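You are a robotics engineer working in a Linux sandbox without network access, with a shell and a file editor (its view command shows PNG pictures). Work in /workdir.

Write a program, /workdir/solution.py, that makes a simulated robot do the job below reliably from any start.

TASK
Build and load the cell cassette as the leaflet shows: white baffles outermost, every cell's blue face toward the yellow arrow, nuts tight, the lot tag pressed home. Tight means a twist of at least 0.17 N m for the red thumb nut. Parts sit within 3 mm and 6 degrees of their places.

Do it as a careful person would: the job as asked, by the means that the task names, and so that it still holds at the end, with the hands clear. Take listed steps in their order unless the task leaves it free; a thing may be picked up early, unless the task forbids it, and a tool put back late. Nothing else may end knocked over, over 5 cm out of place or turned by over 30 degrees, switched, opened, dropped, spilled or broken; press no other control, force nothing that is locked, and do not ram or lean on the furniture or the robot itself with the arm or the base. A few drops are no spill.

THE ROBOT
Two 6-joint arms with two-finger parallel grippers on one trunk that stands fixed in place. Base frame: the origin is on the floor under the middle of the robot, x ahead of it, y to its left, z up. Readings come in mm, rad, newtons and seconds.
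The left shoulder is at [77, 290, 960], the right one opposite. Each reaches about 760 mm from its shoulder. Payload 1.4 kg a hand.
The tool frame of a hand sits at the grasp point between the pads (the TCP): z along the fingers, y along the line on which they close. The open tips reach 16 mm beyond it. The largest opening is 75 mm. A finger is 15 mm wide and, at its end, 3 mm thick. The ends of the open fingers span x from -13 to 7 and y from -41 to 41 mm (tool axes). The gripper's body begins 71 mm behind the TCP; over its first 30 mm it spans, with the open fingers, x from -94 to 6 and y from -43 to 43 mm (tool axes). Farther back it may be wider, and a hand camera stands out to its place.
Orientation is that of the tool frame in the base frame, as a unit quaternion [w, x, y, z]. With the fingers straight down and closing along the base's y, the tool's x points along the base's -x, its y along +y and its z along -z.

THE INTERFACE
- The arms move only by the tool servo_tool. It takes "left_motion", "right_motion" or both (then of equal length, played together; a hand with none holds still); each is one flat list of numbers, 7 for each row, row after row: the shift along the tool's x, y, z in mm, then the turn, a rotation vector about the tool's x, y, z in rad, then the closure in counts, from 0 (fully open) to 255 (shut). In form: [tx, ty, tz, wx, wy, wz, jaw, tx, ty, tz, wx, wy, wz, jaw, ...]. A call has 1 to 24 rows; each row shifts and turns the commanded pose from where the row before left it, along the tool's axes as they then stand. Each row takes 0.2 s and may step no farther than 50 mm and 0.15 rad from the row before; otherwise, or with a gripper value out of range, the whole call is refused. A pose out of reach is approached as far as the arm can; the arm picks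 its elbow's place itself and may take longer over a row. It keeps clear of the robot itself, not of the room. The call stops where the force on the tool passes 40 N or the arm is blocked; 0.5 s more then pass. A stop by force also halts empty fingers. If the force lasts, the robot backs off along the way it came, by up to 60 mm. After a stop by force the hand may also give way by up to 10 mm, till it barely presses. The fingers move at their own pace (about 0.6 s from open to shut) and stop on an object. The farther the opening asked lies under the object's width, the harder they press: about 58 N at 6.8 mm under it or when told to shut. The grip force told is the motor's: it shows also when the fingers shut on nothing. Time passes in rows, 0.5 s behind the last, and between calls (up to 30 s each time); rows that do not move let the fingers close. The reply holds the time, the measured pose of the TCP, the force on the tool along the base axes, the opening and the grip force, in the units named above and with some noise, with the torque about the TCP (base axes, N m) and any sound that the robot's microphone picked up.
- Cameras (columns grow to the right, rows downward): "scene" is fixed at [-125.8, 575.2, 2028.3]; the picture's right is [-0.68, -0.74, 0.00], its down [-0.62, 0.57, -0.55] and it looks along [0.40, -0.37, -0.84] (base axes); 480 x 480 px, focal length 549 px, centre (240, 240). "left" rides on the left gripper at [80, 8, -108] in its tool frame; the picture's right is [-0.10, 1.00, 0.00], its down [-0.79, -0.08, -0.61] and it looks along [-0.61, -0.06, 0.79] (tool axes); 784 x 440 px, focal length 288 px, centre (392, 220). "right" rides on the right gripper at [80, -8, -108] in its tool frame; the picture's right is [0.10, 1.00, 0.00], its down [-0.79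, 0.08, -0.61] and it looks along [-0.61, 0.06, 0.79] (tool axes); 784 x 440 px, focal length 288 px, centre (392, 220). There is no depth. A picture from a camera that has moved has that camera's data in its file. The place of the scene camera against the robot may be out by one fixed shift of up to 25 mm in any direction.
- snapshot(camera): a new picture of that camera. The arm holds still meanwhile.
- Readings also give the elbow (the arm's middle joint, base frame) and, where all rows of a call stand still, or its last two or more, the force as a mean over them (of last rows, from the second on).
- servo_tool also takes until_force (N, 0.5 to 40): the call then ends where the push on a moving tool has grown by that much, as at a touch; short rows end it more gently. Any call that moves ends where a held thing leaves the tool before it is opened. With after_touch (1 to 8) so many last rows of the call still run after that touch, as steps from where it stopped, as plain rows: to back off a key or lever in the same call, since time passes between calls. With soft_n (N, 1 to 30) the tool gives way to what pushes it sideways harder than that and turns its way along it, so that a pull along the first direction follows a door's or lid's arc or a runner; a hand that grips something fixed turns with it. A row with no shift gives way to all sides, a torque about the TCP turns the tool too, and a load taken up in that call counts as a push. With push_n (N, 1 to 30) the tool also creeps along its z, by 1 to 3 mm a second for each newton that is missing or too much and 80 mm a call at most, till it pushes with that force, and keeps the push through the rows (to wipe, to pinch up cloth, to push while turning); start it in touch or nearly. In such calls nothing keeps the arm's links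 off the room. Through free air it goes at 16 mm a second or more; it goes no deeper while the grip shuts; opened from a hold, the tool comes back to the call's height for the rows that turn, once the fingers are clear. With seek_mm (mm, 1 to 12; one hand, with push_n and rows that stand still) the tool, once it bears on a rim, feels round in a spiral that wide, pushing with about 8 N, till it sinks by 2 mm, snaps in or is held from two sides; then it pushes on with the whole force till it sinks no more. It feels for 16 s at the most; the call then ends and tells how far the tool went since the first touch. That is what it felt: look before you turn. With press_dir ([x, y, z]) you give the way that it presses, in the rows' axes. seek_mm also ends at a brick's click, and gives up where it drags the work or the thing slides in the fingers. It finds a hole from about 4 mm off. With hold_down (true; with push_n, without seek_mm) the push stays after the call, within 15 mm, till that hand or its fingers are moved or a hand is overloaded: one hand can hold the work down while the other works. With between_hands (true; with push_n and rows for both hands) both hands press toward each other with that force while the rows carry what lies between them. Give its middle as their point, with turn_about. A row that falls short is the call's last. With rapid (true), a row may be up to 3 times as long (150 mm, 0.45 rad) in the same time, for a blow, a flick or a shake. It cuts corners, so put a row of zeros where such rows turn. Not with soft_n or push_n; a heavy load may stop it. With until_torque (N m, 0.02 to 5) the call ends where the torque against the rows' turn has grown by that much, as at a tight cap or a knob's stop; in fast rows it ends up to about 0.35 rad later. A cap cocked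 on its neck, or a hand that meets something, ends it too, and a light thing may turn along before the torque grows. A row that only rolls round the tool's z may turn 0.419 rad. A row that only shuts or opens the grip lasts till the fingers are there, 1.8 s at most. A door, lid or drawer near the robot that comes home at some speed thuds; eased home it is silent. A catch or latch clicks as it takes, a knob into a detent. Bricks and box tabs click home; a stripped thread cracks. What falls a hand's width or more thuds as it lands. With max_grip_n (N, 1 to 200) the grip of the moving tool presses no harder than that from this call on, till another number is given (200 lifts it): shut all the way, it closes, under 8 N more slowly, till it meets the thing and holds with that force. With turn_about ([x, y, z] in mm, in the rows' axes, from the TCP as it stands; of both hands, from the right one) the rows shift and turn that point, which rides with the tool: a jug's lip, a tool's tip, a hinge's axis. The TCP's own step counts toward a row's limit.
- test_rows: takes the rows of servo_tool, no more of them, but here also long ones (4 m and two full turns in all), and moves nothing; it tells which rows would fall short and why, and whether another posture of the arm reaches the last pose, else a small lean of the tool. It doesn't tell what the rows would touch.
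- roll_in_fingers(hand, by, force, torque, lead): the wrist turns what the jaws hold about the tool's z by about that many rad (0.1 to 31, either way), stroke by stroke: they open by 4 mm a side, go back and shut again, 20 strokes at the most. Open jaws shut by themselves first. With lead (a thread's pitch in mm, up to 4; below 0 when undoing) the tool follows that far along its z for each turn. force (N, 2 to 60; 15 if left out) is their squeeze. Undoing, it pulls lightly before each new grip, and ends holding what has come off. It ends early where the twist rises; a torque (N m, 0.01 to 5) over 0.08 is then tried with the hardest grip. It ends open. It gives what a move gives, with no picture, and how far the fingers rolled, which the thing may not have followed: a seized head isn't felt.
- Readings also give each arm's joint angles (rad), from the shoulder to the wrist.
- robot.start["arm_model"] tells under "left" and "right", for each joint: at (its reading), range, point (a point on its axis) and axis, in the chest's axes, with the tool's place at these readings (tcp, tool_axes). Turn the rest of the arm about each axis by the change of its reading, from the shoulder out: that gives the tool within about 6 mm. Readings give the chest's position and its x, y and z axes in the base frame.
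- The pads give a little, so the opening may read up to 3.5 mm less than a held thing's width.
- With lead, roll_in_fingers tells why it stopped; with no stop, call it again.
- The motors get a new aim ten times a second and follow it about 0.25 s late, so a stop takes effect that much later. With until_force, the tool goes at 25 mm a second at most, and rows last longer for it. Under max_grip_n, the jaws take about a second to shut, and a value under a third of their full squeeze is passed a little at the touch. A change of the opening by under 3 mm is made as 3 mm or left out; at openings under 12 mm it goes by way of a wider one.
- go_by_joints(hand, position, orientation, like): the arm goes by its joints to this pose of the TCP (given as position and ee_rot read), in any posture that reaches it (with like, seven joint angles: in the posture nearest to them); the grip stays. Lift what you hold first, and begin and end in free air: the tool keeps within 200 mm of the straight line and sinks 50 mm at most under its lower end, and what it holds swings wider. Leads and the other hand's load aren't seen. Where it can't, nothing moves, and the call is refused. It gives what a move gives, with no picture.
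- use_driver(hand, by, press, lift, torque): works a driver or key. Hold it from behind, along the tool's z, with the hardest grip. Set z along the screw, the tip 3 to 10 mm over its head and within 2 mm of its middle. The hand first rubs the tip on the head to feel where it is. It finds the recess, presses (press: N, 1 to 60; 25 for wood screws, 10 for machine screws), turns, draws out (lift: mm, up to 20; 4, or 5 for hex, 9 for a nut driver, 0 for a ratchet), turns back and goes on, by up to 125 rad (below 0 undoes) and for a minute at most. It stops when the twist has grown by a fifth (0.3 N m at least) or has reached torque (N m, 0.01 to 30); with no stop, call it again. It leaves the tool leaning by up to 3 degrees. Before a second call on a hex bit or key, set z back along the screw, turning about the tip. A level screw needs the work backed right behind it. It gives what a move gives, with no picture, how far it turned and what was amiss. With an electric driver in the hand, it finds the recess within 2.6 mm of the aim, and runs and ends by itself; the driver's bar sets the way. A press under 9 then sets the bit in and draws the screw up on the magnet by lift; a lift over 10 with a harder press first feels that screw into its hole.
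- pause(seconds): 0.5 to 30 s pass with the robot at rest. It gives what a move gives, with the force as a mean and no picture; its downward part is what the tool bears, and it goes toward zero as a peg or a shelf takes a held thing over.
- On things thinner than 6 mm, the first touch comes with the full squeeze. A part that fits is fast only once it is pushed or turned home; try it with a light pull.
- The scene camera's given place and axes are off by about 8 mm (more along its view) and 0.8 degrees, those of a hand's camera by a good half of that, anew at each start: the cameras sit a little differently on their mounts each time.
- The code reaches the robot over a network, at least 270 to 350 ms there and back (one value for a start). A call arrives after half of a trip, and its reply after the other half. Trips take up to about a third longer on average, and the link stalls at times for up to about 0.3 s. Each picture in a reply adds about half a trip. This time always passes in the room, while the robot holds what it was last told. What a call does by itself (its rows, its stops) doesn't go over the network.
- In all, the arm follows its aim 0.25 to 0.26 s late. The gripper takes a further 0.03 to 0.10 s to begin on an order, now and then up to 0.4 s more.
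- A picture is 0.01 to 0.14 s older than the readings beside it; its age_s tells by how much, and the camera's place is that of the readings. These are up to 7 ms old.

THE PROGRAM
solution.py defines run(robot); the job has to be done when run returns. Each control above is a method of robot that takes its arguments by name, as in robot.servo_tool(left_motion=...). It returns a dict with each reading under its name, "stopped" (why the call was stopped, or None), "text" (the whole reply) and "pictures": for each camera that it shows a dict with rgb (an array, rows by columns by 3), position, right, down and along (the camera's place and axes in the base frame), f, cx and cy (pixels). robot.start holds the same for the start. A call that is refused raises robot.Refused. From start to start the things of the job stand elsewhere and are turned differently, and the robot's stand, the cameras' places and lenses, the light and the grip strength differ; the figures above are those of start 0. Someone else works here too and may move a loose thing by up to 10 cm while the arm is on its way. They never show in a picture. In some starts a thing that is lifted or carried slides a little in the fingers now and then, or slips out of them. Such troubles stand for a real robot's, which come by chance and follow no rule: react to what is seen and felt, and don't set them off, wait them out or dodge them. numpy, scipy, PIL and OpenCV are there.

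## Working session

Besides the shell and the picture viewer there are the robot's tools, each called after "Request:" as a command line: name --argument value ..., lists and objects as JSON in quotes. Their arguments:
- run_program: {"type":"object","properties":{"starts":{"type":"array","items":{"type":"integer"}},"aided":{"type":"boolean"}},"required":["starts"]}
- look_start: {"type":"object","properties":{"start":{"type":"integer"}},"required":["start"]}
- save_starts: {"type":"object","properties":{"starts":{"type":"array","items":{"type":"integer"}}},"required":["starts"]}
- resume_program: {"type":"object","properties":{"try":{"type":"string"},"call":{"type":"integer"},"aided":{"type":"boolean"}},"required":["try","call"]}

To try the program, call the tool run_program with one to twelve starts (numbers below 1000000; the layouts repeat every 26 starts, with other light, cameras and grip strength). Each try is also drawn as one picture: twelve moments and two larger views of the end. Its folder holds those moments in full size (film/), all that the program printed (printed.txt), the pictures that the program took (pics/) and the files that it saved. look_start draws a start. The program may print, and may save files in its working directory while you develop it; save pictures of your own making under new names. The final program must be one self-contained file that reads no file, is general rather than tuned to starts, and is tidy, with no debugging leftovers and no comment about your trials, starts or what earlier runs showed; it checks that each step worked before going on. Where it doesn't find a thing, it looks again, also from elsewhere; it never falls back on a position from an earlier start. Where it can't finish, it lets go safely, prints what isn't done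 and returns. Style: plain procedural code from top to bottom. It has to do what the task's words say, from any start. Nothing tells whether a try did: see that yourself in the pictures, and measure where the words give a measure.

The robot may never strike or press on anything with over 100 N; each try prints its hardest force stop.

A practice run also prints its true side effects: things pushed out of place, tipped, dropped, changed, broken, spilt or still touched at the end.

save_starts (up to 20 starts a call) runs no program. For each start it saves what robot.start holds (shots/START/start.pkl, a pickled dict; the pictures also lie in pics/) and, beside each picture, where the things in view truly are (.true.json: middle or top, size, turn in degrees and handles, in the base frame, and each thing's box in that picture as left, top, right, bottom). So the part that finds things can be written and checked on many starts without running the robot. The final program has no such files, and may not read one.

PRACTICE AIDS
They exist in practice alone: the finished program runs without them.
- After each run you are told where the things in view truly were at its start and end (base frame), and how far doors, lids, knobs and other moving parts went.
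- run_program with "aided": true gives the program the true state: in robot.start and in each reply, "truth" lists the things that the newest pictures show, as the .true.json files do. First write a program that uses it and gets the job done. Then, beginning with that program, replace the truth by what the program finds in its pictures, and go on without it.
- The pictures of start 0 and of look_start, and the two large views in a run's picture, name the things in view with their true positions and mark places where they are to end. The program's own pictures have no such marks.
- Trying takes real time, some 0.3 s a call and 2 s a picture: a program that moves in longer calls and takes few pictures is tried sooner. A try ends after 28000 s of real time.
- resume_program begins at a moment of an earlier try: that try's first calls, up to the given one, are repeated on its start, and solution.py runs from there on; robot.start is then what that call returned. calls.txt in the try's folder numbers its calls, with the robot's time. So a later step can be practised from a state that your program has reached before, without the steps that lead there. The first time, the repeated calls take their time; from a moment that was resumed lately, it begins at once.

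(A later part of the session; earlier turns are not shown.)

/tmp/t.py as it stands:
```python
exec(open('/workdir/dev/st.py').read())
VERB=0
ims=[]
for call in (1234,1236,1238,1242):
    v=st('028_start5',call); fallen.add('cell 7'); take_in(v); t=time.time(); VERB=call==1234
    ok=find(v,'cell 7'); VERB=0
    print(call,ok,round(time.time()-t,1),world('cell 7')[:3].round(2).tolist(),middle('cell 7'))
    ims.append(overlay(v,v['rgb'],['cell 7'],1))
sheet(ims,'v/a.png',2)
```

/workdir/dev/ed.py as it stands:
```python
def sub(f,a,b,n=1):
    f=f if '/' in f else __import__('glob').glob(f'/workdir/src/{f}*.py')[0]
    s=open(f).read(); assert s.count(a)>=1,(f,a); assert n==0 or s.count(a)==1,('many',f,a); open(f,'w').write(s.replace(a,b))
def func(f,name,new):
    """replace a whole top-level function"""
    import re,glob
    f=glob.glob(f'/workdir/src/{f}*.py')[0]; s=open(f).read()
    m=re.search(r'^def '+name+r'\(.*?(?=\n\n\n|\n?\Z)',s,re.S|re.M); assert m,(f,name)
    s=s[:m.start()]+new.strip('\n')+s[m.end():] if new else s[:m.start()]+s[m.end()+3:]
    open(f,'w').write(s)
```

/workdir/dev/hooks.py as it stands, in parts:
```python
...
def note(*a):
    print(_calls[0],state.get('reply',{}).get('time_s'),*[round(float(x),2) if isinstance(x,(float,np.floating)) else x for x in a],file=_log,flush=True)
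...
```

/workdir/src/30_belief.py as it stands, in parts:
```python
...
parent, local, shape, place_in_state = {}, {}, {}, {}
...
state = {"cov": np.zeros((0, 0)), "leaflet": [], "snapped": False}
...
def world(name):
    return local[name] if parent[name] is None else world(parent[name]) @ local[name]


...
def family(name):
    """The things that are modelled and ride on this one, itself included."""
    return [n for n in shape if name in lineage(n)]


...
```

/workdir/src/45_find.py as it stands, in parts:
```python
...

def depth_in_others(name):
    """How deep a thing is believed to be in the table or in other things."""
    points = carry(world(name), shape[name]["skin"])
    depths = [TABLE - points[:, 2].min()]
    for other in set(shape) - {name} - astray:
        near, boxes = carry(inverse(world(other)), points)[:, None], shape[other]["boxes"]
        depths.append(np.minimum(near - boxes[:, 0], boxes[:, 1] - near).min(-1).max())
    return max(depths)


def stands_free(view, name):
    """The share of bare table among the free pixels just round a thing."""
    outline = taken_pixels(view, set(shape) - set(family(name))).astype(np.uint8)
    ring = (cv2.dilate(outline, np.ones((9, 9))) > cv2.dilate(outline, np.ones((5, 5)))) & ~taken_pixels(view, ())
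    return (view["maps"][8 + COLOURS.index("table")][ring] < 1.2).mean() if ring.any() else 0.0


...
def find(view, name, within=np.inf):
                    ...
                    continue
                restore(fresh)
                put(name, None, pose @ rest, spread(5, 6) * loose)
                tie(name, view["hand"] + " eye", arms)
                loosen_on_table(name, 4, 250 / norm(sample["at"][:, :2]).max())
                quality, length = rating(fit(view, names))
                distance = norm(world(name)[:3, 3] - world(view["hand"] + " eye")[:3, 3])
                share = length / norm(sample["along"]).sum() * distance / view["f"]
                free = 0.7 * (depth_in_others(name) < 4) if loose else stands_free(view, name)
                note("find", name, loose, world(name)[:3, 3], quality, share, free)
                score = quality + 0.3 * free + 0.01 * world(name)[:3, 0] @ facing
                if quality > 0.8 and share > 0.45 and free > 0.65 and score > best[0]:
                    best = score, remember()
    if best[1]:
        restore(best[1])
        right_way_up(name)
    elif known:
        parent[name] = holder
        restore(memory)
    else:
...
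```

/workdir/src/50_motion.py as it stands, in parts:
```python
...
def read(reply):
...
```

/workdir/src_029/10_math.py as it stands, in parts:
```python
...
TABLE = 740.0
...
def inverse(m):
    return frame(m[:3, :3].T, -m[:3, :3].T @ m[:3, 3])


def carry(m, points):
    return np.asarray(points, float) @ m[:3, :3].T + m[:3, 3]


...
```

```bash
cd /workdir && cat src/75_arrange.py src/80_job.py
```

```text
# ---------------------------------------------------------------- making room and bringing things into reach

HANDLES = {
    "base": handling(10, 22, grasps(itertools.product((-77, -33, -11, 11, 33, 77), (-40, 40)), 12, (0, 180))),
    "rack": handling(10, 22, grasps(itertools.product((-77, -33, 11, 55), (-45.5, 45.5)), 13, (0, 180))
                     + grasps(itertools.product((-103, -101.5), (-45.5, 45.5)), 11, (0,), (45, 48, 51))),
    "end plate": handling(12, 22, grasps(ALONG_PLATE, 50, (90, -90))),
}
STICKS = {name: handling(HANDLING[name]["width"], 22, grasps([(-96, 0)], 3, (0,), LEANS[4:]) + grasps([(96, 0)], 3, (180,), LEANS[4:]))
          for name in ("bar", "comb")}
UNDERSIDE = np.array([(95, 0, -110, 1), (-94, 0, -49, 1), (-94, 0, -240, 1)]).T


def stop_over(robot, name, avoid=(), onward=True, side=0):
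    """Moves a small part to a better spot on the table, if there is a way. Returns whether there was."""
    for how in ways_to_take(name):
        way = plan_stopover(name, how, avoid, onward, side)
        if way:
            note("STOPOVER", name, way[0], way[2][:2, 3], side)
            pick(robot, way[0], name, way[1], how)
            set_down(robot, way[0], way[2])
            return True
    return False


def turn_over(robot, name):
    """Begins to turn a part that lies the wrong way, if there is a way. Returns whether there was.

    A round part is put down on a better side. A long one is picked up, to be passed to the other hand.
    """
    if kind(name) in ROUND:
        for side in range(side_of(name)):
            for _ in range(8 if abs(world(name)[2, 2]) > 0.9 else 1):
                if stop_over(robot, name, (), False, side):
                    return True
                relabel(name, turn(Z, 0.8 * (abs(world(name)[2, 2]) > 0.9)))
        return False
    for how in ways_to_take(name) * (name in fallen):
        way = plan_handover(name, how, False)
        if way:
            pick(robot, way[0], name, way[1], how)
            return True
    return False


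def nearness(name, poses):
    """For many poses of a part: the joints' leeway at its handiest grasp, below zero beyond reach."""
    return np.max([ease(hand, poses[:, None] @ HANDLING[kind(name)]["grasps"]).max(1) for hand in HANDS], 0)


def random_pull(name, hand):
    """A pull at a part, roughly toward the shoulder: the poses of a slanted stick's tip at both ends, and the part's way."""
    lying, half = level(name, world(name)), max(0, (shape[name]["high"] - shape[name]["low"]).max() / 2 - 24)
    lever = lying[:2, 0] * rng.uniform(-half, half)
    course = math.atan2(*((60, 300 * SIDE[hand]) - lying[:2, 3] - lever)[::-1]) + rng.normal(0, 0.5)
    if half:
        course = heading(lying) + math.copysign(rng.uniform(1.1, 2.0), math.sin(course - heading(lying)))
    along, slant = np.array([math.cos(course), math.sin(course)]), rng.uniform(0.3, 0.65)
    run_up, length = 20 + 15 / math.tan(slant), rng.uniform(30, 110)
    start = shift(*lying[:2, 3] + lever - run_up * along, TABLE + 2.5) @ turn(Z, course + math.pi) @ turn(Y, slant)
    square = np.array([-lever[1], lever[0]])
    spin = square @ along / (lever @ lever + half ** 2 / 3 + 20)
    moves = np.outer(np.linspace(0, length, 6), np.r_[along - spin * square, spin]) + (*lying[:2, 3], heading(lying))
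    return start, shift(*along * (length + 12)) @ start, level_poses(*moves.T) @ inverse(lying) @ world(name)


def plan_rake(name):
    """The pull with the bar or a comb that brings a part best into reach, or None.

    Returns the stick, the hand, the grasp, the stick's poses at both ends of the pull and the part's new pose.
    """
    options, found = [], []
    sticks = list(held.values()) or [other for other in lying_about(name) if kind(other) in STICKS and other not in astray]
    for hand in HANDS:
        starts, ends, ways = map(np.array, zip(*(random_pull(name, hand) for _ in range(500))))
        gain = nearness(name, np.r_[world(name)[None], ways[:, -1]]).clip(None, 0.4)
        for stick in sticks:
            how = as_held(stick, STICKS[kind(stick)])
            for hold in how["grasps"][open_grasps(stick, how)[hand] > 0]:
                body = shift(-shape[stick]["high"][0]) @ turn(Z, math.pi * (hold[0, 3] > 0))
                spare = np.minimum(ease(hand, starts @ body @ hold, 25), ease(hand, ends @ body @ hold, 25))
                options += [(strain(spare[k]) / 12 + gain[0] - gain[k + 1], stick, hand, hold, starts[k] @ body, ends[k] @ body, ways[k])
                            for k in np.flatnonzero((spare > 0.03) & (gain[1:] > min(gain[0] + 0.03, 0.39)))]
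    for _, stick, hand, hold, start, end, way in sorted(options, key=lambda option: option[0])[:1500]:
        gaps = apart(footprint(name, way)[:, None],
                     np.array([footprint(other, world(other)) for other in lying_about(name) if other != stick]))
        room = room_for(hand, name, stick)
        if (gaps >= np.minimum(gaps[0], 14)).all() and all(
                gap(carry(shift(z=4) @ pose, shape[stick]["skin"]), room) > 6 and has_room(hand, pose @ hold, 25, room)
                for pose in [start] + between(start, end, 4)):
            found.append((stick, hand, hold, start, end, way[-1]))
            with supposing(name, way[-1], [stick]):
                if graspable(name):
                    return found[-1]
            if len(found) > 20:
                break
    return found[0] if found else None


def rake(robot, name):
    """Pulls a part that lies beyond all grasps nearer with the bar or a comb. Returns whether there was a way."""
    if plan_rake(name):
        inspect(robot, name)
    for pulls in range(5):
        way = None if name in astray or graspable(name) else plan_rake(name)
        if way is None:
            break
        stick, hand, hold, start, end, goal = way
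        note("RAKE", name, stick, hand, start[:3, 3], start[:3, 0], end[:2, 3], goal[:2, 3])
        if hand not in held:
            pick(robot, hand, stick, hold, STICKS[kind(stick)])
        travel(robot, hand, ABOVE @ start @ inverse(local[stick]))
        check_hold(robot, hand)
        arrive(robot, hand, shift(z=14) @ start @ inverse(local[stick]), 1.5, 2)
        put(name, None, goal)
        astray.add(name)
        for pose in (start, end, ABOVE @ end):
            slide(robot, hand, pose @ inverse(local[stick]), 6)
        inspect(robot, name, 110)
        note("RAKED", name, name in astray, world(name)[:2, 3])
    empty_hands(robot)
    return pulls > 0


def prospect(name, poses):
    """For many poses of the base or the rack: how scarce the grasps would be for all the work that is left."""
    def placed(part):
        return (poses @ inverse(world(name)) if root(part) == name else np.eye(4)[None]) @ world(part)

    total = np.zeros(len(poses))
    for step in STEPS:
        parts = [part for part in step if part not in done]
        if parts:
            how, places = HANDLING[kind(parts[0])], seats(parts[0])
            places = places[:, :1] if kind(parts[0]) == "nut" else places
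            goals = placed("base")[:, None, None, None] @ places[:, :, None] @ how["grasps"]
            weights, share = np.exp(-how["costs"] / 2) / np.exp(-how["costs"] / 2).sum(), 0.002
            for hand in HANDS:
                ends = ((ease(hand, goals, how["entry"] + 6) > 0.05) & ((goals[..., 2, :] @ UNDERSIDE).min(-1) > TABLE + 4)).any(2)
                starts = [ease(hand, placed(part)[:, None] @ how["grasps"], how["lift"]) > 0.05 for part in parts]
                starts = np.stack(np.broadcast_arrays(*starts), 1) | (parts[0] in SMALL)
                share = share + (starts * weights) @ np.swapaxes(ends, 1, 2)
            total = total - np.log(share).mean((1, 2)) - np.log(share.max(2).min(1))
    return total


def courses(name, count, centre, scatter):
    """Random straight ways of a thing to places round the pose centre that only small parts obstruct.

    Returns the poses along each way and, for each small part, which ways it obstructs.
    """
    now = np.r_[world(name)[:2, 3], heading(world(name))]
    steps = np.r_[centre[:2, 3] - now[:2], wrap(heading(centre) - now[2])] \
        + rng.normal(size=(20 * count, 3)) * scatter * rng.uniform(0.2, 1, (20 * count, 1))
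    ways = level_poses(*np.moveaxis(now + steps[:, None] * np.linspace(0, 1, 7)[:, None], -1, 0))
    patches, blocked = footprint(name, ways), {}
    free = on_safe_table(patches[:, -1], 10)
    for other in lying_about(name):
        gaps = apart(patches, footprint(other, world(other)))
        hit = gaps.min(1) < min(12, gaps[0, 0] - 0.5)
        if other in SMALL:
            blocked[other] = hit | (gaps[:, -1] < min(26, gaps[0, 0] - 0.5))
        else:
            free &= ~hit
    keep = np.flatnonzero(free)[:count]
    return ways[keep], {other: hit[keep] for other, hit in blocked.items()}


def best_handle(name, way, starts):
    """By what, with which hand and with which grasp the base or the rack can be slid along a way, or None."""
    options = [(*found[:3], part) for part in starts for found in [plan(
        part, HANDLES[kind(part)], starts[part], way[-1:] @ inverse(world(name)) @ world(part), 22, name)] if found]
    if options:
        _, hand, hold, part = min(options, key=lambda option: option[0])
        return part, hand, hold
    return None


def best_course(name, ways, blocked, costs, limit, todo=()):
    """The cheapest way under a limit for which a hand has a handle; one that frees the parts todo is much cheaper.

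    Returns the cost and, if there is one, the way with the parts to set aside, the handle, the hand and the grasp.
    """
    handles = [name] + [part for part in mounted if kind(part) == "end plate" and name == "base"]
    starts = {part: open_grasps(part, HANDLES[kind(part)]) for part in handles}
    movable = {other: hit.any() and graspable(other) for other, hit in blocked.items()}
    costs, best = costs + sum(blocked.values()), (limit, None)
    for k in np.argsort(costs)[:120]:
        blockers = [other for other in blocked if blocked[other][k]]
        if costs[k] - 6 * bool(todo) < best[0] and all(movable[other] for other in blockers):
            with supposing(name, ways[k, -1], blockers):
                cost = costs[k] - 6 * (bool(todo) and workable(todo))
            handle = cost < best[0] and best_handle(name, ways[k], starts)
            if handle:
                note("course", name, costs[k], cost, ways[k, -1, :2, 3], heading(ways[k, -1]) / DEG, blockers, handle[:2])
                best = cost, (ways[k], blockers, *handle)
    return best


def workable(todo):
    """Whether one of these parts can be mounted or fastened as things stand, if need be by way of a stopover."""
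    if todo[0] in mounted:
        return bool(plan_press() if todo[0] == "tag" else best_stroke(world(todo[0]))[0])
    how, places = HANDLING[kind(todo[0])], seats(todo[0]).reshape(-1, 4, 4)
    for name in todo:
        start = {hand: np.maximum(ease(hand, world(name) @ how["grasps"], how["lift"]), name in SMALL) for hand in HANDS}
        if plan_mounting(name, start, places):
            if plan_mounting(name, open_grasps(name, how), places):
                return True
            if name in SMALL and any(plan_stopover(name, way) for way in ways_to_take(name)):
                return True
    return False


def plan_drag(todo):
    """The shift of the base or the rack that helps the work most, if possible one that frees these parts."""
    best = -0.3, None
    for name in ["base"] + ["rack"] * (parent[todo[0]] == "rack"):
        pose = world(name)
        ways, blocked = courses(name, 300, shift(-30) @ pose, (60, 70, 0.9 if name == "base" else 0.35))
        if len(ways):
            far = np.array([stride(pose, goal) for goal in ways[:, -1]])
            costs = prospect(name, ways[:, -1]) - prospect(name, pose[None]) + far / (150 if name == "base" else 40)
            found = best_course(name, ways, blocked, costs, best[0], todo)
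            best = found if found[1] else best
    return best[1]


def drag(robot, way, blockers, handle, hand, hold):
    """Slides the base or the rack along a way, leading the soft joints by the force and torque that it takes."""
    name, how = root(handle), HANDLES[kind(handle)]
    for other in blockers:
        if not stop_over(robot, other, list(footprint(name, way, 14)), False):
            raise LookupError("no place for " + other)
    park(robot, OTHER[hand])
    grip(robot, hand, handle, hold, how)
    rider, pull, limit = inverse(world(name)) @ world(hand), np.zeros(3), np.array([15, 15, 1200])
    steps = between(world(name), way[-1], int(stride(world(name), way[-1]) / 10) + 1)
    for k, pose in enumerate(steps + steps[-1:] * 5):
        tool = pose @ rider
        follow(robot, hand, [joints_for(hand, tool) + wind_up(hand, (*pull[:2], 0), (0, 0, pull[2]))], 12)
        miss = np.r_[(tool - world(hand))[:2, 3], heading(tool @ inverse(world(hand)))]
        note("drag", name, miss * (1, 1, 57), pull, offset(hand, tool)[2:5] * (1, 57, 57))
        if norm(miss[:2]) > 45 or (k >= len(steps) - 1 and norm(miss * (1, 1, 150)) < 4):
            break
        pull = (pull + miss * (0.18, 0.18, 4000)).clip(-limit, limit)
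    bear(robot, hand)
    pose = world(hand) @ inverse(rider)
    put(name, None, on_table(*pose[:2, 3], heading(pose)))
    loosen_on_table(name, 5, 3)
    set_jaws(robot, hand, how["jaws"])
    back_off(robot, hand)
    if not (look(robot, hand, name)[name] or inspect(robot, name)):
        astray.add(name)
    note("DRAGGED", name, offset(name, way[-1]) * (1, 1, 1, 57, 57, 57), offset(name, pose) * (1, 1, 1, 57, 57, 57))


def return_rack(robot):
    """Slides the rack back to where it stood, if it had to be moved far."""
    miss = offset("rack", state["rack"])
    if norm(miss[:2]) > 35 or abs(miss[5]) > 20 * DEG:
        ways, blocked = courses("rack", 200, state["rack"], (15, 15, 0.15))
        costs = np.array([stride(goal, state["rack"]) / 20 for goal in ways[:, -1]])
        course = best_course("rack", ways, blocked, costs, np.inf)[1]
        if course:
            drag(robot, *course)


def fetch_early(robot, name):
    """Moves a small part that the finished cassette would cut off to where it can be taken later."""
    for _ in range(4):
        if parent[name] is not None or name in astray or graspable(name, built=True):
            return
        if not stop_over(robot, name, onward=False) and (graspable(name) or not rake(robot, name)):
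            return


def make_way(robot, todo):
    """Does one thing toward making a part of this step workable."""
    loose = [name for name in todo if parent[name] is None]
    if any(name in SMALL and stop_over(robot, name) or turn_over(robot, name) for name in loose):
        return
    for name, other in itertools.product(loose, SMALL):
        if parent[other] is None and other != name and not graspable(name):
            with supposing(name, world(name), [other]):
                frees = graspable(name)
            if frees and stop_over(robot, other, [footprint(name, world(name), 40)], False):
                return
    if any(rake(robot, name) for name in loose if not graspable(name)):
        return
    course = plan_drag(todo)
    if course is None:
        raise RuntimeError("no way to mount " + todo[0])
    drag(robot, *course)


# ---------------------------------------------------------------- the job

def put_away(robot, hand):
    """Puts a held part back into the slot that it came from, or down on the table."""
    name = held[hand]
    if name in home and held_as_usual(name) and ease(hand, world(home[name][0]) @ home[name][1] @ inverse(local[name]), 45) > 0:
        holder, pose = home[name]
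        travel(robot, hand, shift(z=45) @ world(holder) @ pose @ inverse(local[name]))
        for z in (30, 26):
            check_hold(robot, hand, holder)
            arrive(robot, hand, shift(z=z) @ world(holder) @ pose @ inverse(local[name]), 0.8, 3)
        lower(robot, hand, name, inverse(world("base")) @ world(holder) @ pose)
        release(robot, hand, holder, pose)
        return
    how, sides = as_held(name, HANDLING[kind(name)]), range(len(RESTS[kind(name)]))
    way = next(filter(None, (plan_stopover(name, how, (), False, side) for side in sides)), None)
    set_down(robot, hand, way[2] if way else grounded(name))


def empty_hands(robot):
    for hand in list(held):
        put_away(robot, hand)


def check_seat(robot, hand, name, seat):
    """Counts a part as mounted if it is seen in its seat."""
    if not in_seat(name, seat):
        look_from_side(robot, hand, name)
    if in_seat(name, seat):
        mounted[name] = seat
        if not HANDLING[kind(name)]["depth"]:
            put(name, "base", seat @ shift(*misses(name, seat).mean(0)[:2]), spread((0.4, 0.4, 0.15), 0.3))


def transfer(robot, name, hand, hold, seat):
    note("TRANSFER", name, hand, seat[:3, 3], (world(name) @ hold)[:3, 2])
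    if hand not in held:
        pick(robot, hand, name, hold, HANDLING[kind(name)])
    if not insert(robot, hand, name, seat):
        put_away(robot, hand)
    elif release(robot, hand, "base", shift(z=max(0, height(name, seat))) @ seat):
        check_seat(robot, hand, name, seat)


def fasten(robot, name):
    """Presses the tag home or tightens a nut. Returns whether the part is finished."""
    if name == "tag":
        return press_home(robot)
    return kind(name) != "nut" or tighten(robot, name, *best_stroke(world(name)))


def nearest_seat(name):
    return min(seats(name).reshape(-1, 4, 4), key=lambda seat: stride(world("base") @ seat, world(name)))


def miss_part(name):
    """Notes that a part has slipped out. If it was over a seat or its own slot, it will be sought there first."""
    places = [("base", shift(z=HANDLING[kind(name)]["depth"]) @ nearest_seat(name))] + [home.get(name)] * (name in home)
    for holder, pose in places:
        miss = offset(name, world(holder) @ pose)
        if norm(miss[:2]) < 6 and norm(miss[3:]) < 0.3:
            put(name, holder, pose, spread(1.0, 0.7))
            astray.add(name)
            return
    lose(name)


def seek(robot, name):
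    """Looks for a thing that has gone, first round its last place and then all over the table."""
    if parent[name] is not None:
        if inspect(robot, name):
            astray.discard(name)
            if parent[name] == "base":
                check_seat(robot, state["view"]["hand"], name, nearest_seat(name))
            return
        lose(name)
    inspect(robot, name, 130, 2 + 2 * (name in fallen))
    for hand, lookout in itertools.product(sorted(HANDS, key=lambda h: -SIDE[h] * world(name)[1, 3]), LOOKOUTS):
        if name in astray:
            travel(robot, hand, near_lookout(hand, lookout, 1))
            look(robot, hand)
    if name in fallen - astray:
        inspect(robot, name, needed=2)


def recover(robot):
    """After a mishap: gives up what has slipped out, opens hands that carry nothing, and lifts the low ones."""
    for hand in HANDS:
        if hand in held and is_empty(hand):
            miss_part(held.pop(hand))
        if world(hand)[2, 3] < TABLE + (190 if hand in held else 110):
            if hand not in held and closure[hand] == counts(0):
                set_jaws(robot, hand, opening[hand] + 14)
            rise = max([z for z in range(10, 101, 10) if ease(hand, shift(z=z) @ world(hand)) > 0], default=10)
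            slide(robot, hand, shift(z=rise) @ world(hand))


def advance(robot, todo):
    """Does the next piece of work on the parts that a step of the leaflet still needs, a fallen one first."""
    lost = astray & {"base", *todo, *map(root, todo), *fallen}
    seated = [name for name in todo if name in mounted]
    todo = [name for name in todo if name in fallen and parent[name] is None] or todo
    if set(held.values()) - set(todo):
        empty_hands(robot)
    elif lost:
        seek(robot, lost.pop())
    elif held:
        (hand, name), = held.items()
        way = held_as_usual(name) and choose([name])
        if way:
            transfer(robot, *way)
        elif not pass_on(robot, hand):
            put_away(robot, hand)
    elif seated:
        if (kind(seated[0]) == "nut" or seated == ["tag"] and not state["snapped"]) and not workable(seated):
            make_way(robot, seated)
        elif fasten(robot, seated[0]):
            done.add(seated[0])
    else:
        if todo == ["tag"]:
            examine(robot, "tag")
        way = choose(todo)
        if way:
            transfer(robot, *way)
        else:
            make_way(robot, todo)


def attempt(robot, action, *arguments):
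    try:
        action(robot, *arguments)
    except LookupError as trouble:
        print("Trying again:", trouble)
        note("TROUBLE", trouble)
        with contextlib.suppress(LookupError):
            recover(robot)


def work(robot):
    wake(robot)
    survey(robot)
    checkpoint("survey")
    for step in STEPS:
        for name in SMALL * (step == STEPS[1]):
            attempt(robot, fetch_early, name)
            attempt(robot, empty_hands)
        for _ in range(3 * (step == ["bar"])):
            attempt(robot, return_rack)
            attempt(robot, empty_hands)
        for _ in range(3 * len(step) + 8):
            todo = [name for name in step if name not in done]
            if todo:
                attempt(robot, advance, todo)
                checkpoint(todo[0])
        if not done.issuperset(step):
            raise RuntimeError("too many attempts")


def run(robot):
    try:
        work(robot)
    except (RuntimeError, LookupError) as trouble:
        print("Giving up:", trouble)
    for hand in HANDS:
        with contextlib.suppress(LookupError):
            if hand in held:
                put_away(robot, hand)
            park(robot, hand)
    missing = [name for step in STEPS for name in step if name not in done]
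    print("Not done: " + ", ".join(missing) if missing else "The cassette is built and loaded.")
```

```bash
cd /workdir && cat dev/hooks.py dev/plansim.py dev/st.py dev/why.py dev/ed.py ps.sh build.py lg.sh
```

```text
# DEV
import pickle, time, os
_t0=time.time(); _last=[0]; CAP=3600; STEPCAP=700
_log=open('log.txt','w'); _n=[0]; _calls=[0]
np.set_printoptions(precision=2,suppress=True,linewidth=200)
def note(*a):
    print(_calls[0],state.get('reply',{}).get('time_s'),*[round(float(x),2) if isinstance(x,(float,np.floating)) else x for x in a],file=_log,flush=True)
_EXTRA=('mounted','astray','done','home','fallen')
_DICTS=('parent','local','place_in_state','arm_error','joints','seen_from','table_colour','listed_mount','listed_shift','aim','meant','taut','droop','closure','opening','held')
def _dump():
    g=globals(); d={k:dict(g[k]) for k in _DICTS}; d['shape']=list(shape)
    d['state']={k:(v if k!='reply' else {a:b for a,b in v.items() if a not in('pictures','arm_model')}) for k,v in state.items() if k not in('view','truth')}
    for k in _EXTRA: d[k]=g[k]
    return d
def _load(d):
    g=globals()
    if 'left body' not in shape:
        listed_mount.update(d['listed_mount'])
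        for h in HANDS: add_hand(h)
    keep={n:(parent[n],local[n]) for n in shape if n not in d['parent'] and kind(n) not in MODELS}
    for k in _DICTS: g[k].clear(); g[k].update(d.get(k,{h:np.zeros(3) for h in HANDS}))
    for n in list(shape):
        if n not in d['shape'] and n not in keep: del shape[n]
    for n in d['shape']:
        if n not in shape: shape[n]=MODELS[kind(n)]
    state.clear(); state['snapped']=False; state['leaflet']=place_leaflet(np.float64(d.get('leaflet',[])).reshape(-1,2)); state.update(d['state']); spoilt.clear()
    for n in keep: put(n,*keep[n])
    for k in g.get('_EXTRA',()):
        g[k].clear(); (g[k].extend if isinstance(g[k],list) else g[k].update)(d.get(k,()))
def checkpoint(label):
    note('CHECKPOINT',label,'wall',int(time.time()-_t0),'cpu',int(time.process_time())); _last[0]=state['reply']['time_s']; pickle.dump(_dump(),open(f'cp_{_calls[0]:04d}_{label.replace(" ","")}.pkl','wb'))
_mv=make_view
def make_view(hand,pic,width):
    import gzip
    d=_dump(); d['pic']={k:v for k,v in pic.items() if k!='rgb'}; d['args']=(hand,width)
    if _calls[0] not in _n:
        with gzip.open(f'st_{_calls[0]:04d}_{hand}.gz','wb',1) as f: pickle.dump(d,f)
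    _n.append(_calls[0])
    v=_mv(hand,pic,width); v['rgb']=pic['rgb']; v['call']=_calls[0]; return v
_TN={'cell':'solar','baffle':'baffle','end plate':'end plate','comb':'comb','bar':'bar','nut':'nut','tag':'tag'}
def _truth():
    T=state.get('truth') or []
    if isinstance(T,dict): T=T.get('things') or sum([v if isinstance(v,list) else [] for v in T.values()],[])
    b=[t for t in T if t['name']=='cassette base']
    if b: state['tb']=b[0]
    if 'tb' not in state or 'base' not in shape: return
    b=state['tb']; B=on_table(*b['centre'][:2],b['yaw']*DEG)@shift(13)
    for n in shape:
        if kind(n) in _TN and (parent[n] in HANDS or parent[n]=='base' and n not in done):
            me=carry(inverse(world('base')),middle(n)); c=[(carry(inverse(B),t['centre']),t) for t in T if _TN[kind(n)] in t['name']]
            if c:
                p,t=min(c,key=lambda c:norm(c[0]-me))
                if norm(p[:2])<200 and norm(p-me)<40: note('   TRUE',n,p.round(1),'err',(me-p).round(1),'tilt',t.get('tilt'))
def trace(view,label=''):
    try: _truth()
    except Exception as e: note('truth?',repr(e))
    im=cv2.resize(view['rgb'],None,fx=2,fy=2,interpolation=cv2.INTER_CUBIC); im=(255*(im/max(1,np.percentile(view['rgb'],99.5))).clip(0,1)**.7).astype(np.uint8)
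    for i,n in enumerate(n for n in shape if n.split()[0] not in HANDS):
        uv=project(view,carry(inverse(world(view['hand']+' eye'))@world(n),visible(view,n)['at']))
        for u,v in uv: cv2.circle(im,(int(((u+.5)*2-.5)*16),int(((v+.5)*2-.5)*16)),14,[(255,0,0),(0,255,0),(255,0,255)][i%3],-1,cv2.LINE_AA,4)
    im=im[::-1,::-1,::-1].copy(); cv2.putText(im,f"{view['call']} {view['hand']} {label}",(8,30),0,1,(0,255,255),2)
    cv2.imwrite(f"ov_{view['call']:04d}.jpg",im,[cv2.IMWRITE_JPEG_QUALITY,85])
class _R:
    def __init__(s,r): s.r=r; s.start=r.start; s.Refused=r.Refused
    def __getattr__(s,k):
        def f(**kw):
            o=getattr(s.r,k)(**kw); _calls[0]+=1
            if o.get('time_s',0)>min(CAP,_last[0]+STEPCAP): raise SystemError('dev cap')
            if o.get('truth'): state['truth']=o['truth']
            extra=[l for l in o['text'].split('\n') if 'reach' in l or l and not l.startswith(('left','right','chest','time_s','truth','stops so far'))]
            if extra and k!='snapshot': note('TEXT',k,' | '.join(extra)[:400])
            return o
        return f
"""plansim.py run ... : runs the job logic with ideal skills from a survey checkpoint"""
exec(open('/workdir/dev/st.py').read())
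out=[]
def wake(r): pass
def survey(r): pass
def examine(r,n): pass
def park(r,h): pass
def recover(r): pass
def pick(r,hand,name,hold,how): put(name,hand,inverse(hold)); held[hand]=name; out.append(f'aside {name} {where0[name]}' )
def set_down(r,hand,spot): n=held.pop(hand); put(n,None,spot); out[-1]+=f'->{where(n)}'
def transfer(r,name,hand,hold,seat): put(name,'base',seat); mounted[name]=seat
def fasten(r,n): return True
def drag(robot,way,blockers,handle,hand,hold):
    name=root(handle)
    for other in blockers:
        if not stop_over(robot, other, list(footprint(name, way, 14)), False): out.append('NOPLACE '+other); raise LookupError("no place for " + other)
    a=where(name); put(name,None,way[-1]); out.append(f'DRAG {name} {a}->{where(name)} by {handle} {hand} [{len(done)}]')
def rake(robot,name):
    for pulls in range(5):
        way=None if graspable(name) else plan_rake(name); a=where(name)
        if not way: break
        put(way[0],way[1],inverse(way[2])); held[way[1]]=way[0]; set_joints(way[1],joints_for(way[1],ABOVE@way[4]@way[2]))
        put(name,None,way[5]); out.append(f'RAKE {name} {a}->{where(name)} {way[:2]}')
    for h in list(held):
        out.append('stick'); put_away(robot,h); set_joints(h,joints_for(h,mirrored(h,330,460,970,0,5)))
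    if not pulls: out.append('norake '+name)
    return pulls>0
if __name__=='__main__':
  VERB=int(os.environ.get('V',0))
  for r in sys.argv[1:]:
    cp(r,'survey'); c=np.concatenate([footprint(n,world(n)) for n in THINGS]); state['table']=c.min(0)-(0,80),c.max(0)+(0,80); out.clear(); t=time.time(); where0={n:where(n) for n in THINGS}
    try: work(None); res='OK'
    except RuntimeError as e: res='FAIL '+str(e)
    print(r,res,round(time.time()-t),'s:',' | '.join(out),flush=True)
import glob,pickle,gzip,sys,time,os,json
_src=''.join(open(f).read() for f in sorted(glob.glob('/workdir/src/*.py')))
exec(compile(_src,'src','exec'))
_h=open('/workdir/dev/hooks.py').read()
exec(_h[_h.index('_EXTRA'):_h.index('def checkpoint')]); exec(open('/workdir/dev/lib.py').read().split('\n',2)[2])
def cp(run,label):
    _load(pickle.load(open(sorted(glob.glob(f'/workdir/runs/{run}/cp_*_{label}.pkl'))[-1],'rb')))
    state.setdefault('rack',world('rack'))
    if 'table' not in state:
        c=np.concatenate([footprint(n,world(n)) for n in THINGS]); state['table']=c.min(0),c.max(0)
_J={}
def rgb_of(run,pic):
    if run not in _J: _J[run]=[(f,json.load(open(f))) for f in sorted(glob.glob(f'/workdir/runs/{run}/pics/*t.json'))]
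    f=min(_J[run],key=lambda fj:norm(np.array(fj[1]['position'])-pic['position'])+100*norm(np.array(fj[1]['along'])-pic['along']))[0]
    return cv2.imread(f[:-4]+'png')[...,::-1].copy()
def st(run,call):
    f=glob.glob(f'/workdir/runs/{run}/st_{call:04d}_*.gz')[0]; d=pickle.load(gzip.open(f)); _load(d); h,w=d['args']
    pic=dict(d['pic']); pic['rgb']=rgb_of(run,pic); v=make_view(h,pic,w); v['rgb']=pic['rgb']; return v
def where(n):
    m=level(n,world(n)); return (*m[:2,3].round().astype(int).tolist(),round(heading(m)/DEG))
def blame(hand,t,width,skip=()):
    worst=(99,)
    for part in family(hand):
        if parent[part] in HANDS and part.split()[0] not in HANDS: continue
        for pose in (t,shift(z=11)@t,ABOVE@t@shift(z=-30)):
            p=carry(pose,hand_points(hand,width,[part])); lim=1.8 if 'finger' in part or 'heel' in part else 7
            for n in [n for n in shape if n.split()[0] not in HANDS and n not in skip]+['chest','table','leaflet']:
                g=gap(p,[obstacle(np.eye(4),CHEST)] if n=='chest' else [] if n=='table' else obstacles(hand,list(shape))[:-1] if n=='leaflet' else [obstacle(world(n),shape[n]['boxes'])])
                if n=='table' or g<p[:,2].min()-TABLE: worst=min(worst,(round(float(g-lim),1),part[len(hand)+1:],n))
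    return worst
def sub(f,a,b,n=1):
    f=f if '/' in f else __import__('glob').glob(f'/workdir/src/{f}*.py')[0]
    s=open(f).read(); assert s.count(a)>=1,(f,a); assert n==0 or s.count(a)==1,('many',f,a); open(f,'w').write(s.replace(a,b))
def func(f,name,new):
    """replace a whole top-level function"""
    import re,glob
    f=glob.glob(f'/workdir/src/{f}*.py')[0]; s=open(f).read()
    m=re.search(r'^def '+name+r'\(.*?(?=\n\n\n|\n?\Z)',s,re.S|re.M); assert m,(f,name)
    s=s[:m.start()]+new.strip('\n')+s[m.end():] if new else s[:m.start()]+s[m.end()+3:]
    open(f,'w').write(s)
#!/bin/bash
# ps.sh layouts... : plansim on two cores
export OMP_NUM_THREADS=1 OPENBLAS_NUM_THREADS=1
for s in "$@"; do ls -d runs/*_start$s | while read d; do ls $d/cp_*survey.pkl >/dev/null 2>&1 && basename $d; done | tail -1; done | xargs -P2 -n1 timeout 400 python dev/plansim.py 2>&1 | sed -E 's/ \([-0-9, ]+\)->\([-0-9, ]+\)( \||$)/,/g; s/ by (base|rack|end plate [12]) (left|right)//g; s/aside //g; s/DRAG //g; s/\([-0-9, ]+\)->/>/g' | cut -c1-${W:-420}
"""build.py [exp.py] [state file to embed for resume_program]"""
import glob,sys,gzip,base64,pickle
src=''.join(open(f).read() for f in sorted(glob.glob('src/*.py')))
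src+=open('dev/hooks.py').read()
for a in sys.argv[1:]:
    if a.endswith('.py'): src+='\n'+open(a).read()
    else:
        raw=(gzip.open if a.endswith('.gz') else open)(a,'rb').read(); n=int(a.split('/')[-1].split('_')[1])
        src+=f'\nimport base64,zlib\n_load(pickle.loads(zlib.decompress(base64.b64decode({base64.b64encode(__import__("zlib").compress(raw))!r})))); _calls[0]={n}\n'
        src+='wake=survey=lambda robot: None\n'
src+='''
_run=run
def run(robot):
    import traceback
    try: _run(_R(robot))
    except Exception: print(traceback.format_exc()[-60:]); note(traceback.format_exc())
'''
compile(src,'solution.py','exec'); open('solution.py','w').write(src)
#!/bin/bash
# lg.sh run [from] [to]: log without fit/find lines
awk -v a=${2:-0} -v b=${3:-99999} '$1>=a && $1<=b' runs/$1/log.txt | grep -v -e ' fit ' -e ' find ' | sed -E 's/ +/ /g; s/\[ /[/g; s/np.int64//g' | cut -c1-${W:-150}
```

View /workdir/v/a.png

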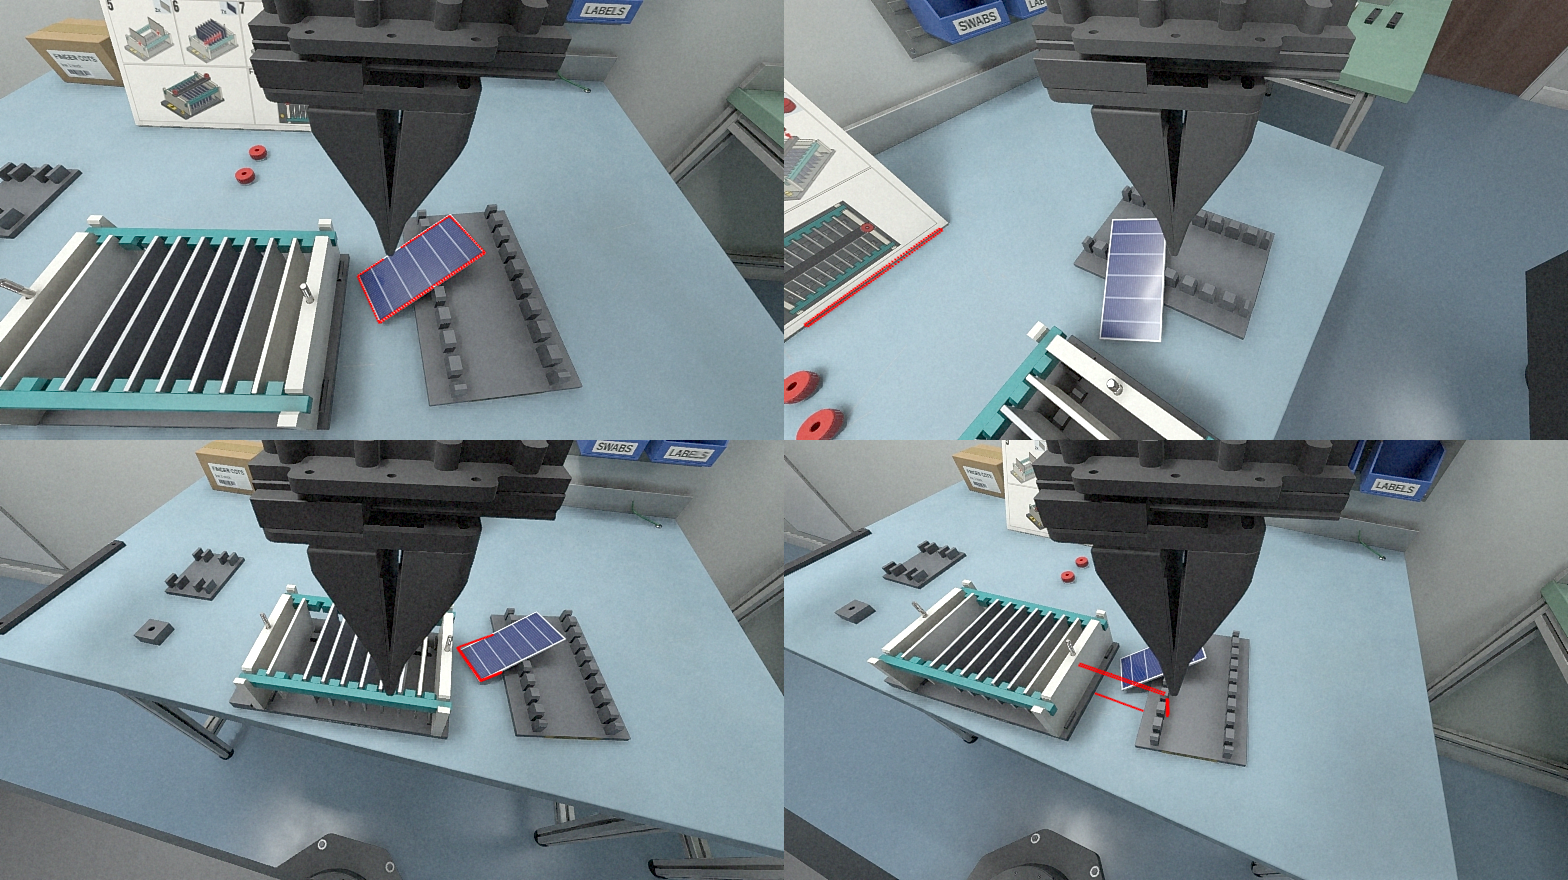

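```bash
cd /workdir && cat dev/lib.py; ls runs | tail -40 | tr '\n' ' '; df -h /workdir | tail -1
```

```text
import pickle,sys,time,glob,json,os
for _f in sorted(glob.glob('/workdir/src/[1-4]*.py')): exec(compile(open(_f).read(),_f,'exec'))
np.set_printoptions(precision=2,suppress=True,linewidth=170)
def overlay(view,rgb,names,scale=2):
    im=cv2.resize(rgb,None,fx=scale,fy=scale,interpolation=cv2.INTER_CUBIC); im=(255*(im/max(1,np.percentile(rgb,99.5))).clip(0,1)**.7).astype(np.uint8)
    for i,n in enumerate(names):
        uv=project(view,carry(inverse(world(view['hand']+' eye'))@world(n),visible(view,n)['at']))
        for u,v in uv: cv2.circle(im,(int(((u+.5)*scale-.5)*16),int(((v+.5)*scale-.5)*16)),int(8*scale),[(255,0,0),(0,255,0),(255,0,255)][i%3],-1,cv2.LINE_AA,4)
    return im[::-1,::-1].copy()
def sheet(ims,out,cols=1):
    ims=list(ims)
    while len(ims)%cols: ims.append(ims[0]*0)
    cv2.imwrite(out,np.vstack([np.hstack(ims[i:i+cols]) for i in range(0,len(ims),cols)])[...,::-1])
def reset(st):
    for d in(parent,local,shape,place_in_state,joints,seen_from,table_colour): d.clear()
    state['cov']=np.zeros((0,0)); leaflet.clear()
    for h in HANDS: arm_error[h]=np.zeros(15)
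    import types; wake(types.SimpleNamespace(start=st))
def start(k): return pickle.load(open(f'/workdir/shots/{k%26}/start.pkl','rb'))
PAL=np.array([(70,70,70),(255,255,255),(0,200,150),(255,0,0),(255,255,0),(0,0,255),(150,200,230)],np.uint8)
def maskpic(v):
    im=np.zeros(v['image'].shape,np.uint8)
    for i in(0,6,1,5,2,3,4): im[v['maps'][8+i]==0]=PAL[i]
    return im[::-1,::-1]
VERB=0
def note(*a):
    if VERB: print(*[round(float(x),2) if isinstance(x,(float,np.floating)) else x for x in a])
def trace(*a): pass
def checkpoint(*a): pass
023_start0 024_start6 024_start7 025_start0 026_start0 026_start4 026_start6 026_start7 027_start0 027_start1 027_start15 027_start16 027_start17 027_start18 027_start19 027_start2 027_start3 027_start4 027_start6 027_start7 028_start1 028_start11 028_start13 028_start14 028_start20 028_start21 028_start22 028_start23 028_start24 028_start25 028_start5 028_start8 029_start0 029_start1 029_start11 029_start14 029_start20 029_start23 029_start24 029_start3 /dev/vda        252G  8.4G   73G  11% /
```

```bash
cd /workdir && export OMP_NUM_THREADS=1 OPENBLAS_NUM_THREADS=1 && cat > /tmp/e.py <<'E'
exec(open('/workdir/dev/ed.py').read())
func('45','depth_in_others','''
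def depth_in_others(name):
    """How deep a thing is believed to be in the table or in other things; below zero if it touches none."""
    points = carry(world(name), shape[name]["skin"])
    depths = [TABLE - points[:, 2].min()]
    others = [(inverse(world(other)), shape[other]["boxes"]) for other in set(shape) - set(family(name)) - astray]
    for back, boxes, *_ in others + state["leaflet"]:
        near = carry(back, points)[:, None]
        depths.append(np.minimum(near - boxes[:, 0], boxes[:, 1] - near).min(-1).max())
    return max(depths)
''')
sub('45','''                free = 0.7 * (depth_in_others(name) < 4) if loose else stands_free(view, name)
                note("find", name, loose, world(name)[:3, 3], quality, share, free)
                score = quality + 0.3 * free + 0.01 * world(name)[:3, 0] @ facing
                if quality > 0.8 and share > 0.45 and free > 0.65 and score > best[0]:''',
'''                free = 0.7 if loose else stands_free(view, name)
                fits_in = name not in fallen or -distance / 30 < depth_in_others(name) < distance / 50
                note("find", name, loose, world(name)[:3, 3], quality, share, free, depth_in_others(name))
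                score = quality + 0.3 * free + 0.2 * min(share, 1) + 0.01 * world(name)[:3, 0] @ facing
                if quality > 0.8 and share > 0.45 and free > 0.65 and fits_in and score > best[0]:''')
E
python /tmp/e.py; sed -i 's/VERB=call==1234/VERB=call in (1236,1238)/' /tmp/t.py; python /tmp/t.py | awk '!/find/ || $(NF-3)>0.72'
```

```text
1234 True 6.9 [[-0.0, 0.53, -0.85, 507.8], [-0.37, -0.79, -0.49, -203.91], [-0.93, 0.31, 0.2, 758.11]] [ 480.68 -219.64  764.53]
find cell 7 False [ 765.63 -132.06  740.  ] 0.77 2.4 0.3 24.72
find cell 7 False [ 810.38 -131.67  740.  ] 0.87 2.48 0.06 27.08
find cell 7 False [ 754.65 -132.13  740.  ] 0.76 2.39 0.38 25.43
find cell 7 False [ 786.51 -131.91  740.  ] 0.8 2.44 0.22 27.39
find cell 7 False [ 784.35 -131.93  740.  ] 0.79 2.43 0.27 24.54
find cell 7 False [ 765.63 -132.05  740.  ] 0.77 2.41 0.3 27.25
find cell 7 False [ 810.33 -131.67  740.  ] 0.86 2.48 0.06 24.53
find cell 7 False [818.79 -78.84 741.5 ] 0.77 1.51 0.4 21.99
find cell 7 False [ 817.85 -142.84  741.5 ] 0.77 1.5 0.42 22.03
find cell 7 False [804.67 -78.75 741.5 ] 0.77 1.5 0.54 22.45
find cell 7 False [ 804.31 -142.76  741.5 ] 0.76 1.49 0.54 22.55
find cell 7 False [817.86 -70.31 741.5 ] 0.78 1.54 0.15 22.71
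find cell 7 False [ 818.57 -142.83  741.5 ] 0.77 1.5 0.4 22.17
find cell 7 False [818.07 -78.82 741.5 ] 0.77 1.51 0.42 21.85
find cell 7 True [857.26 -79.49 735.26] 0.84 2.68 0.7 31.5
find cell 7 True [871.3  -70.37 722.71] 0.84 2.74 0.7 45.45
find cell 7 True [ 488.44 -289.55  775.32] 0.9 0.33 0.7 9.61
find cell 7 True [ 474.98 -281.31  794.37] 0.82 0.45 0.7 -1.05
find cell 7 True [ 470.42 -270.22  782.18] 0.86 0.46 0.7 3.56
find cell 7 True [ 529.23 -241.34  780.9 ] 0.8 0.45 0.7 6.97
find cell 7 True [672.63 -15.03 791.92] 0.8 1.12 0.7 2.92
find cell 7 True [665.23 -41.2  798.95] 0.88 1.25 0.7 -1.3
find cell 7 True [707.28 -34.18 775.36] 0.87 1.4 0.7 -1.76
find cell 7 True [686.58 -58.42 782.73] 0.87 0.96 0.7 -2.4
find cell 7 True [696.83 -70.17 774.99] 0.87 1.14 0.7 2.11
find cell 7 True [703.71 -87.86 780.09] 0.87 1.4 0.7 -10.47
1236 True 7.4 [[0.62, 0.55, -0.55, 700.71], [0.03, 0.69, 0.72, -87.45], [0.78, -0.47, 0.41, 772.51]] [682.97 -64.32 785.73]
find cell 7 False [506.61 650.89 740.  ] 0.73 1.93 0.0 -0.0
find cell 7 False [506.5  650.64 740.  ] 0.73 1.93 0.0 -0.0
find cell 7 False [ 468.25 -239.86  741.5 ] 0.84 0.7 0.88 3.37
find cell 7 False [ 465.54 -240.05  741.5 ] 0.85 0.69 0.85 3.39
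find cell 7 False [ 460.03 -239.06  741.5 ] 0.74 0.7 0.85 3.41
find cell 7 False [ 517.39 -197.9   741.5 ] 0.86 0.73 0.87 3.41
find cell 7 False [ 515.98 -201.99  741.5 ] 0.85 0.73 0.84 3.42
find cell 7 False [ 517.28 -197.63  741.5 ] 0.86 0.73 0.87 3.4
find cell 7 False [ 516.69 -201.77  741.5 ] 0.87 0.73 0.85 3.39
find cell 7 True [ 476.89 -243.17  732.64] 0.92 0.89 0.7 26.74
find cell 7 True [ 479.92 -244.47  734.52] 0.79 0.94 0.7 31.23
find cell 7 True [ 542.06 -211.09  718.55] 0.94 0.72 0.7 40.89
find cell 7 True [ 538.8  -210.41  722.97] 0.94 0.71 0.7 37.27
find cell 7 True [ 474.93 -243.73  738.52] 0.83 0.93 0.7 19.77
find cell 7 True [ 528.71 -206.26  730.77] 0.93 0.93 0.7 25.56
find cell 7 True [ 532.85 -207.59  726.43] 0.94 0.79 0.7 31.49
1238 True 5.4 [[0.0, 0.6, -0.8, 516.69], [-0.0, -0.8, -0.6, -201.77], [-1.0, 0.0, 0.0, 741.5]] [ 491.14 -221.05  741.5 ]
1242 False 4.3 [[1.0, 0.0, 0.0, 406.46], [0.0, 1.0, 0.0, -196.81], [0.0, 0.0, 1.0, 740.0]] [ 406.46 -196.81  772.  ]
```

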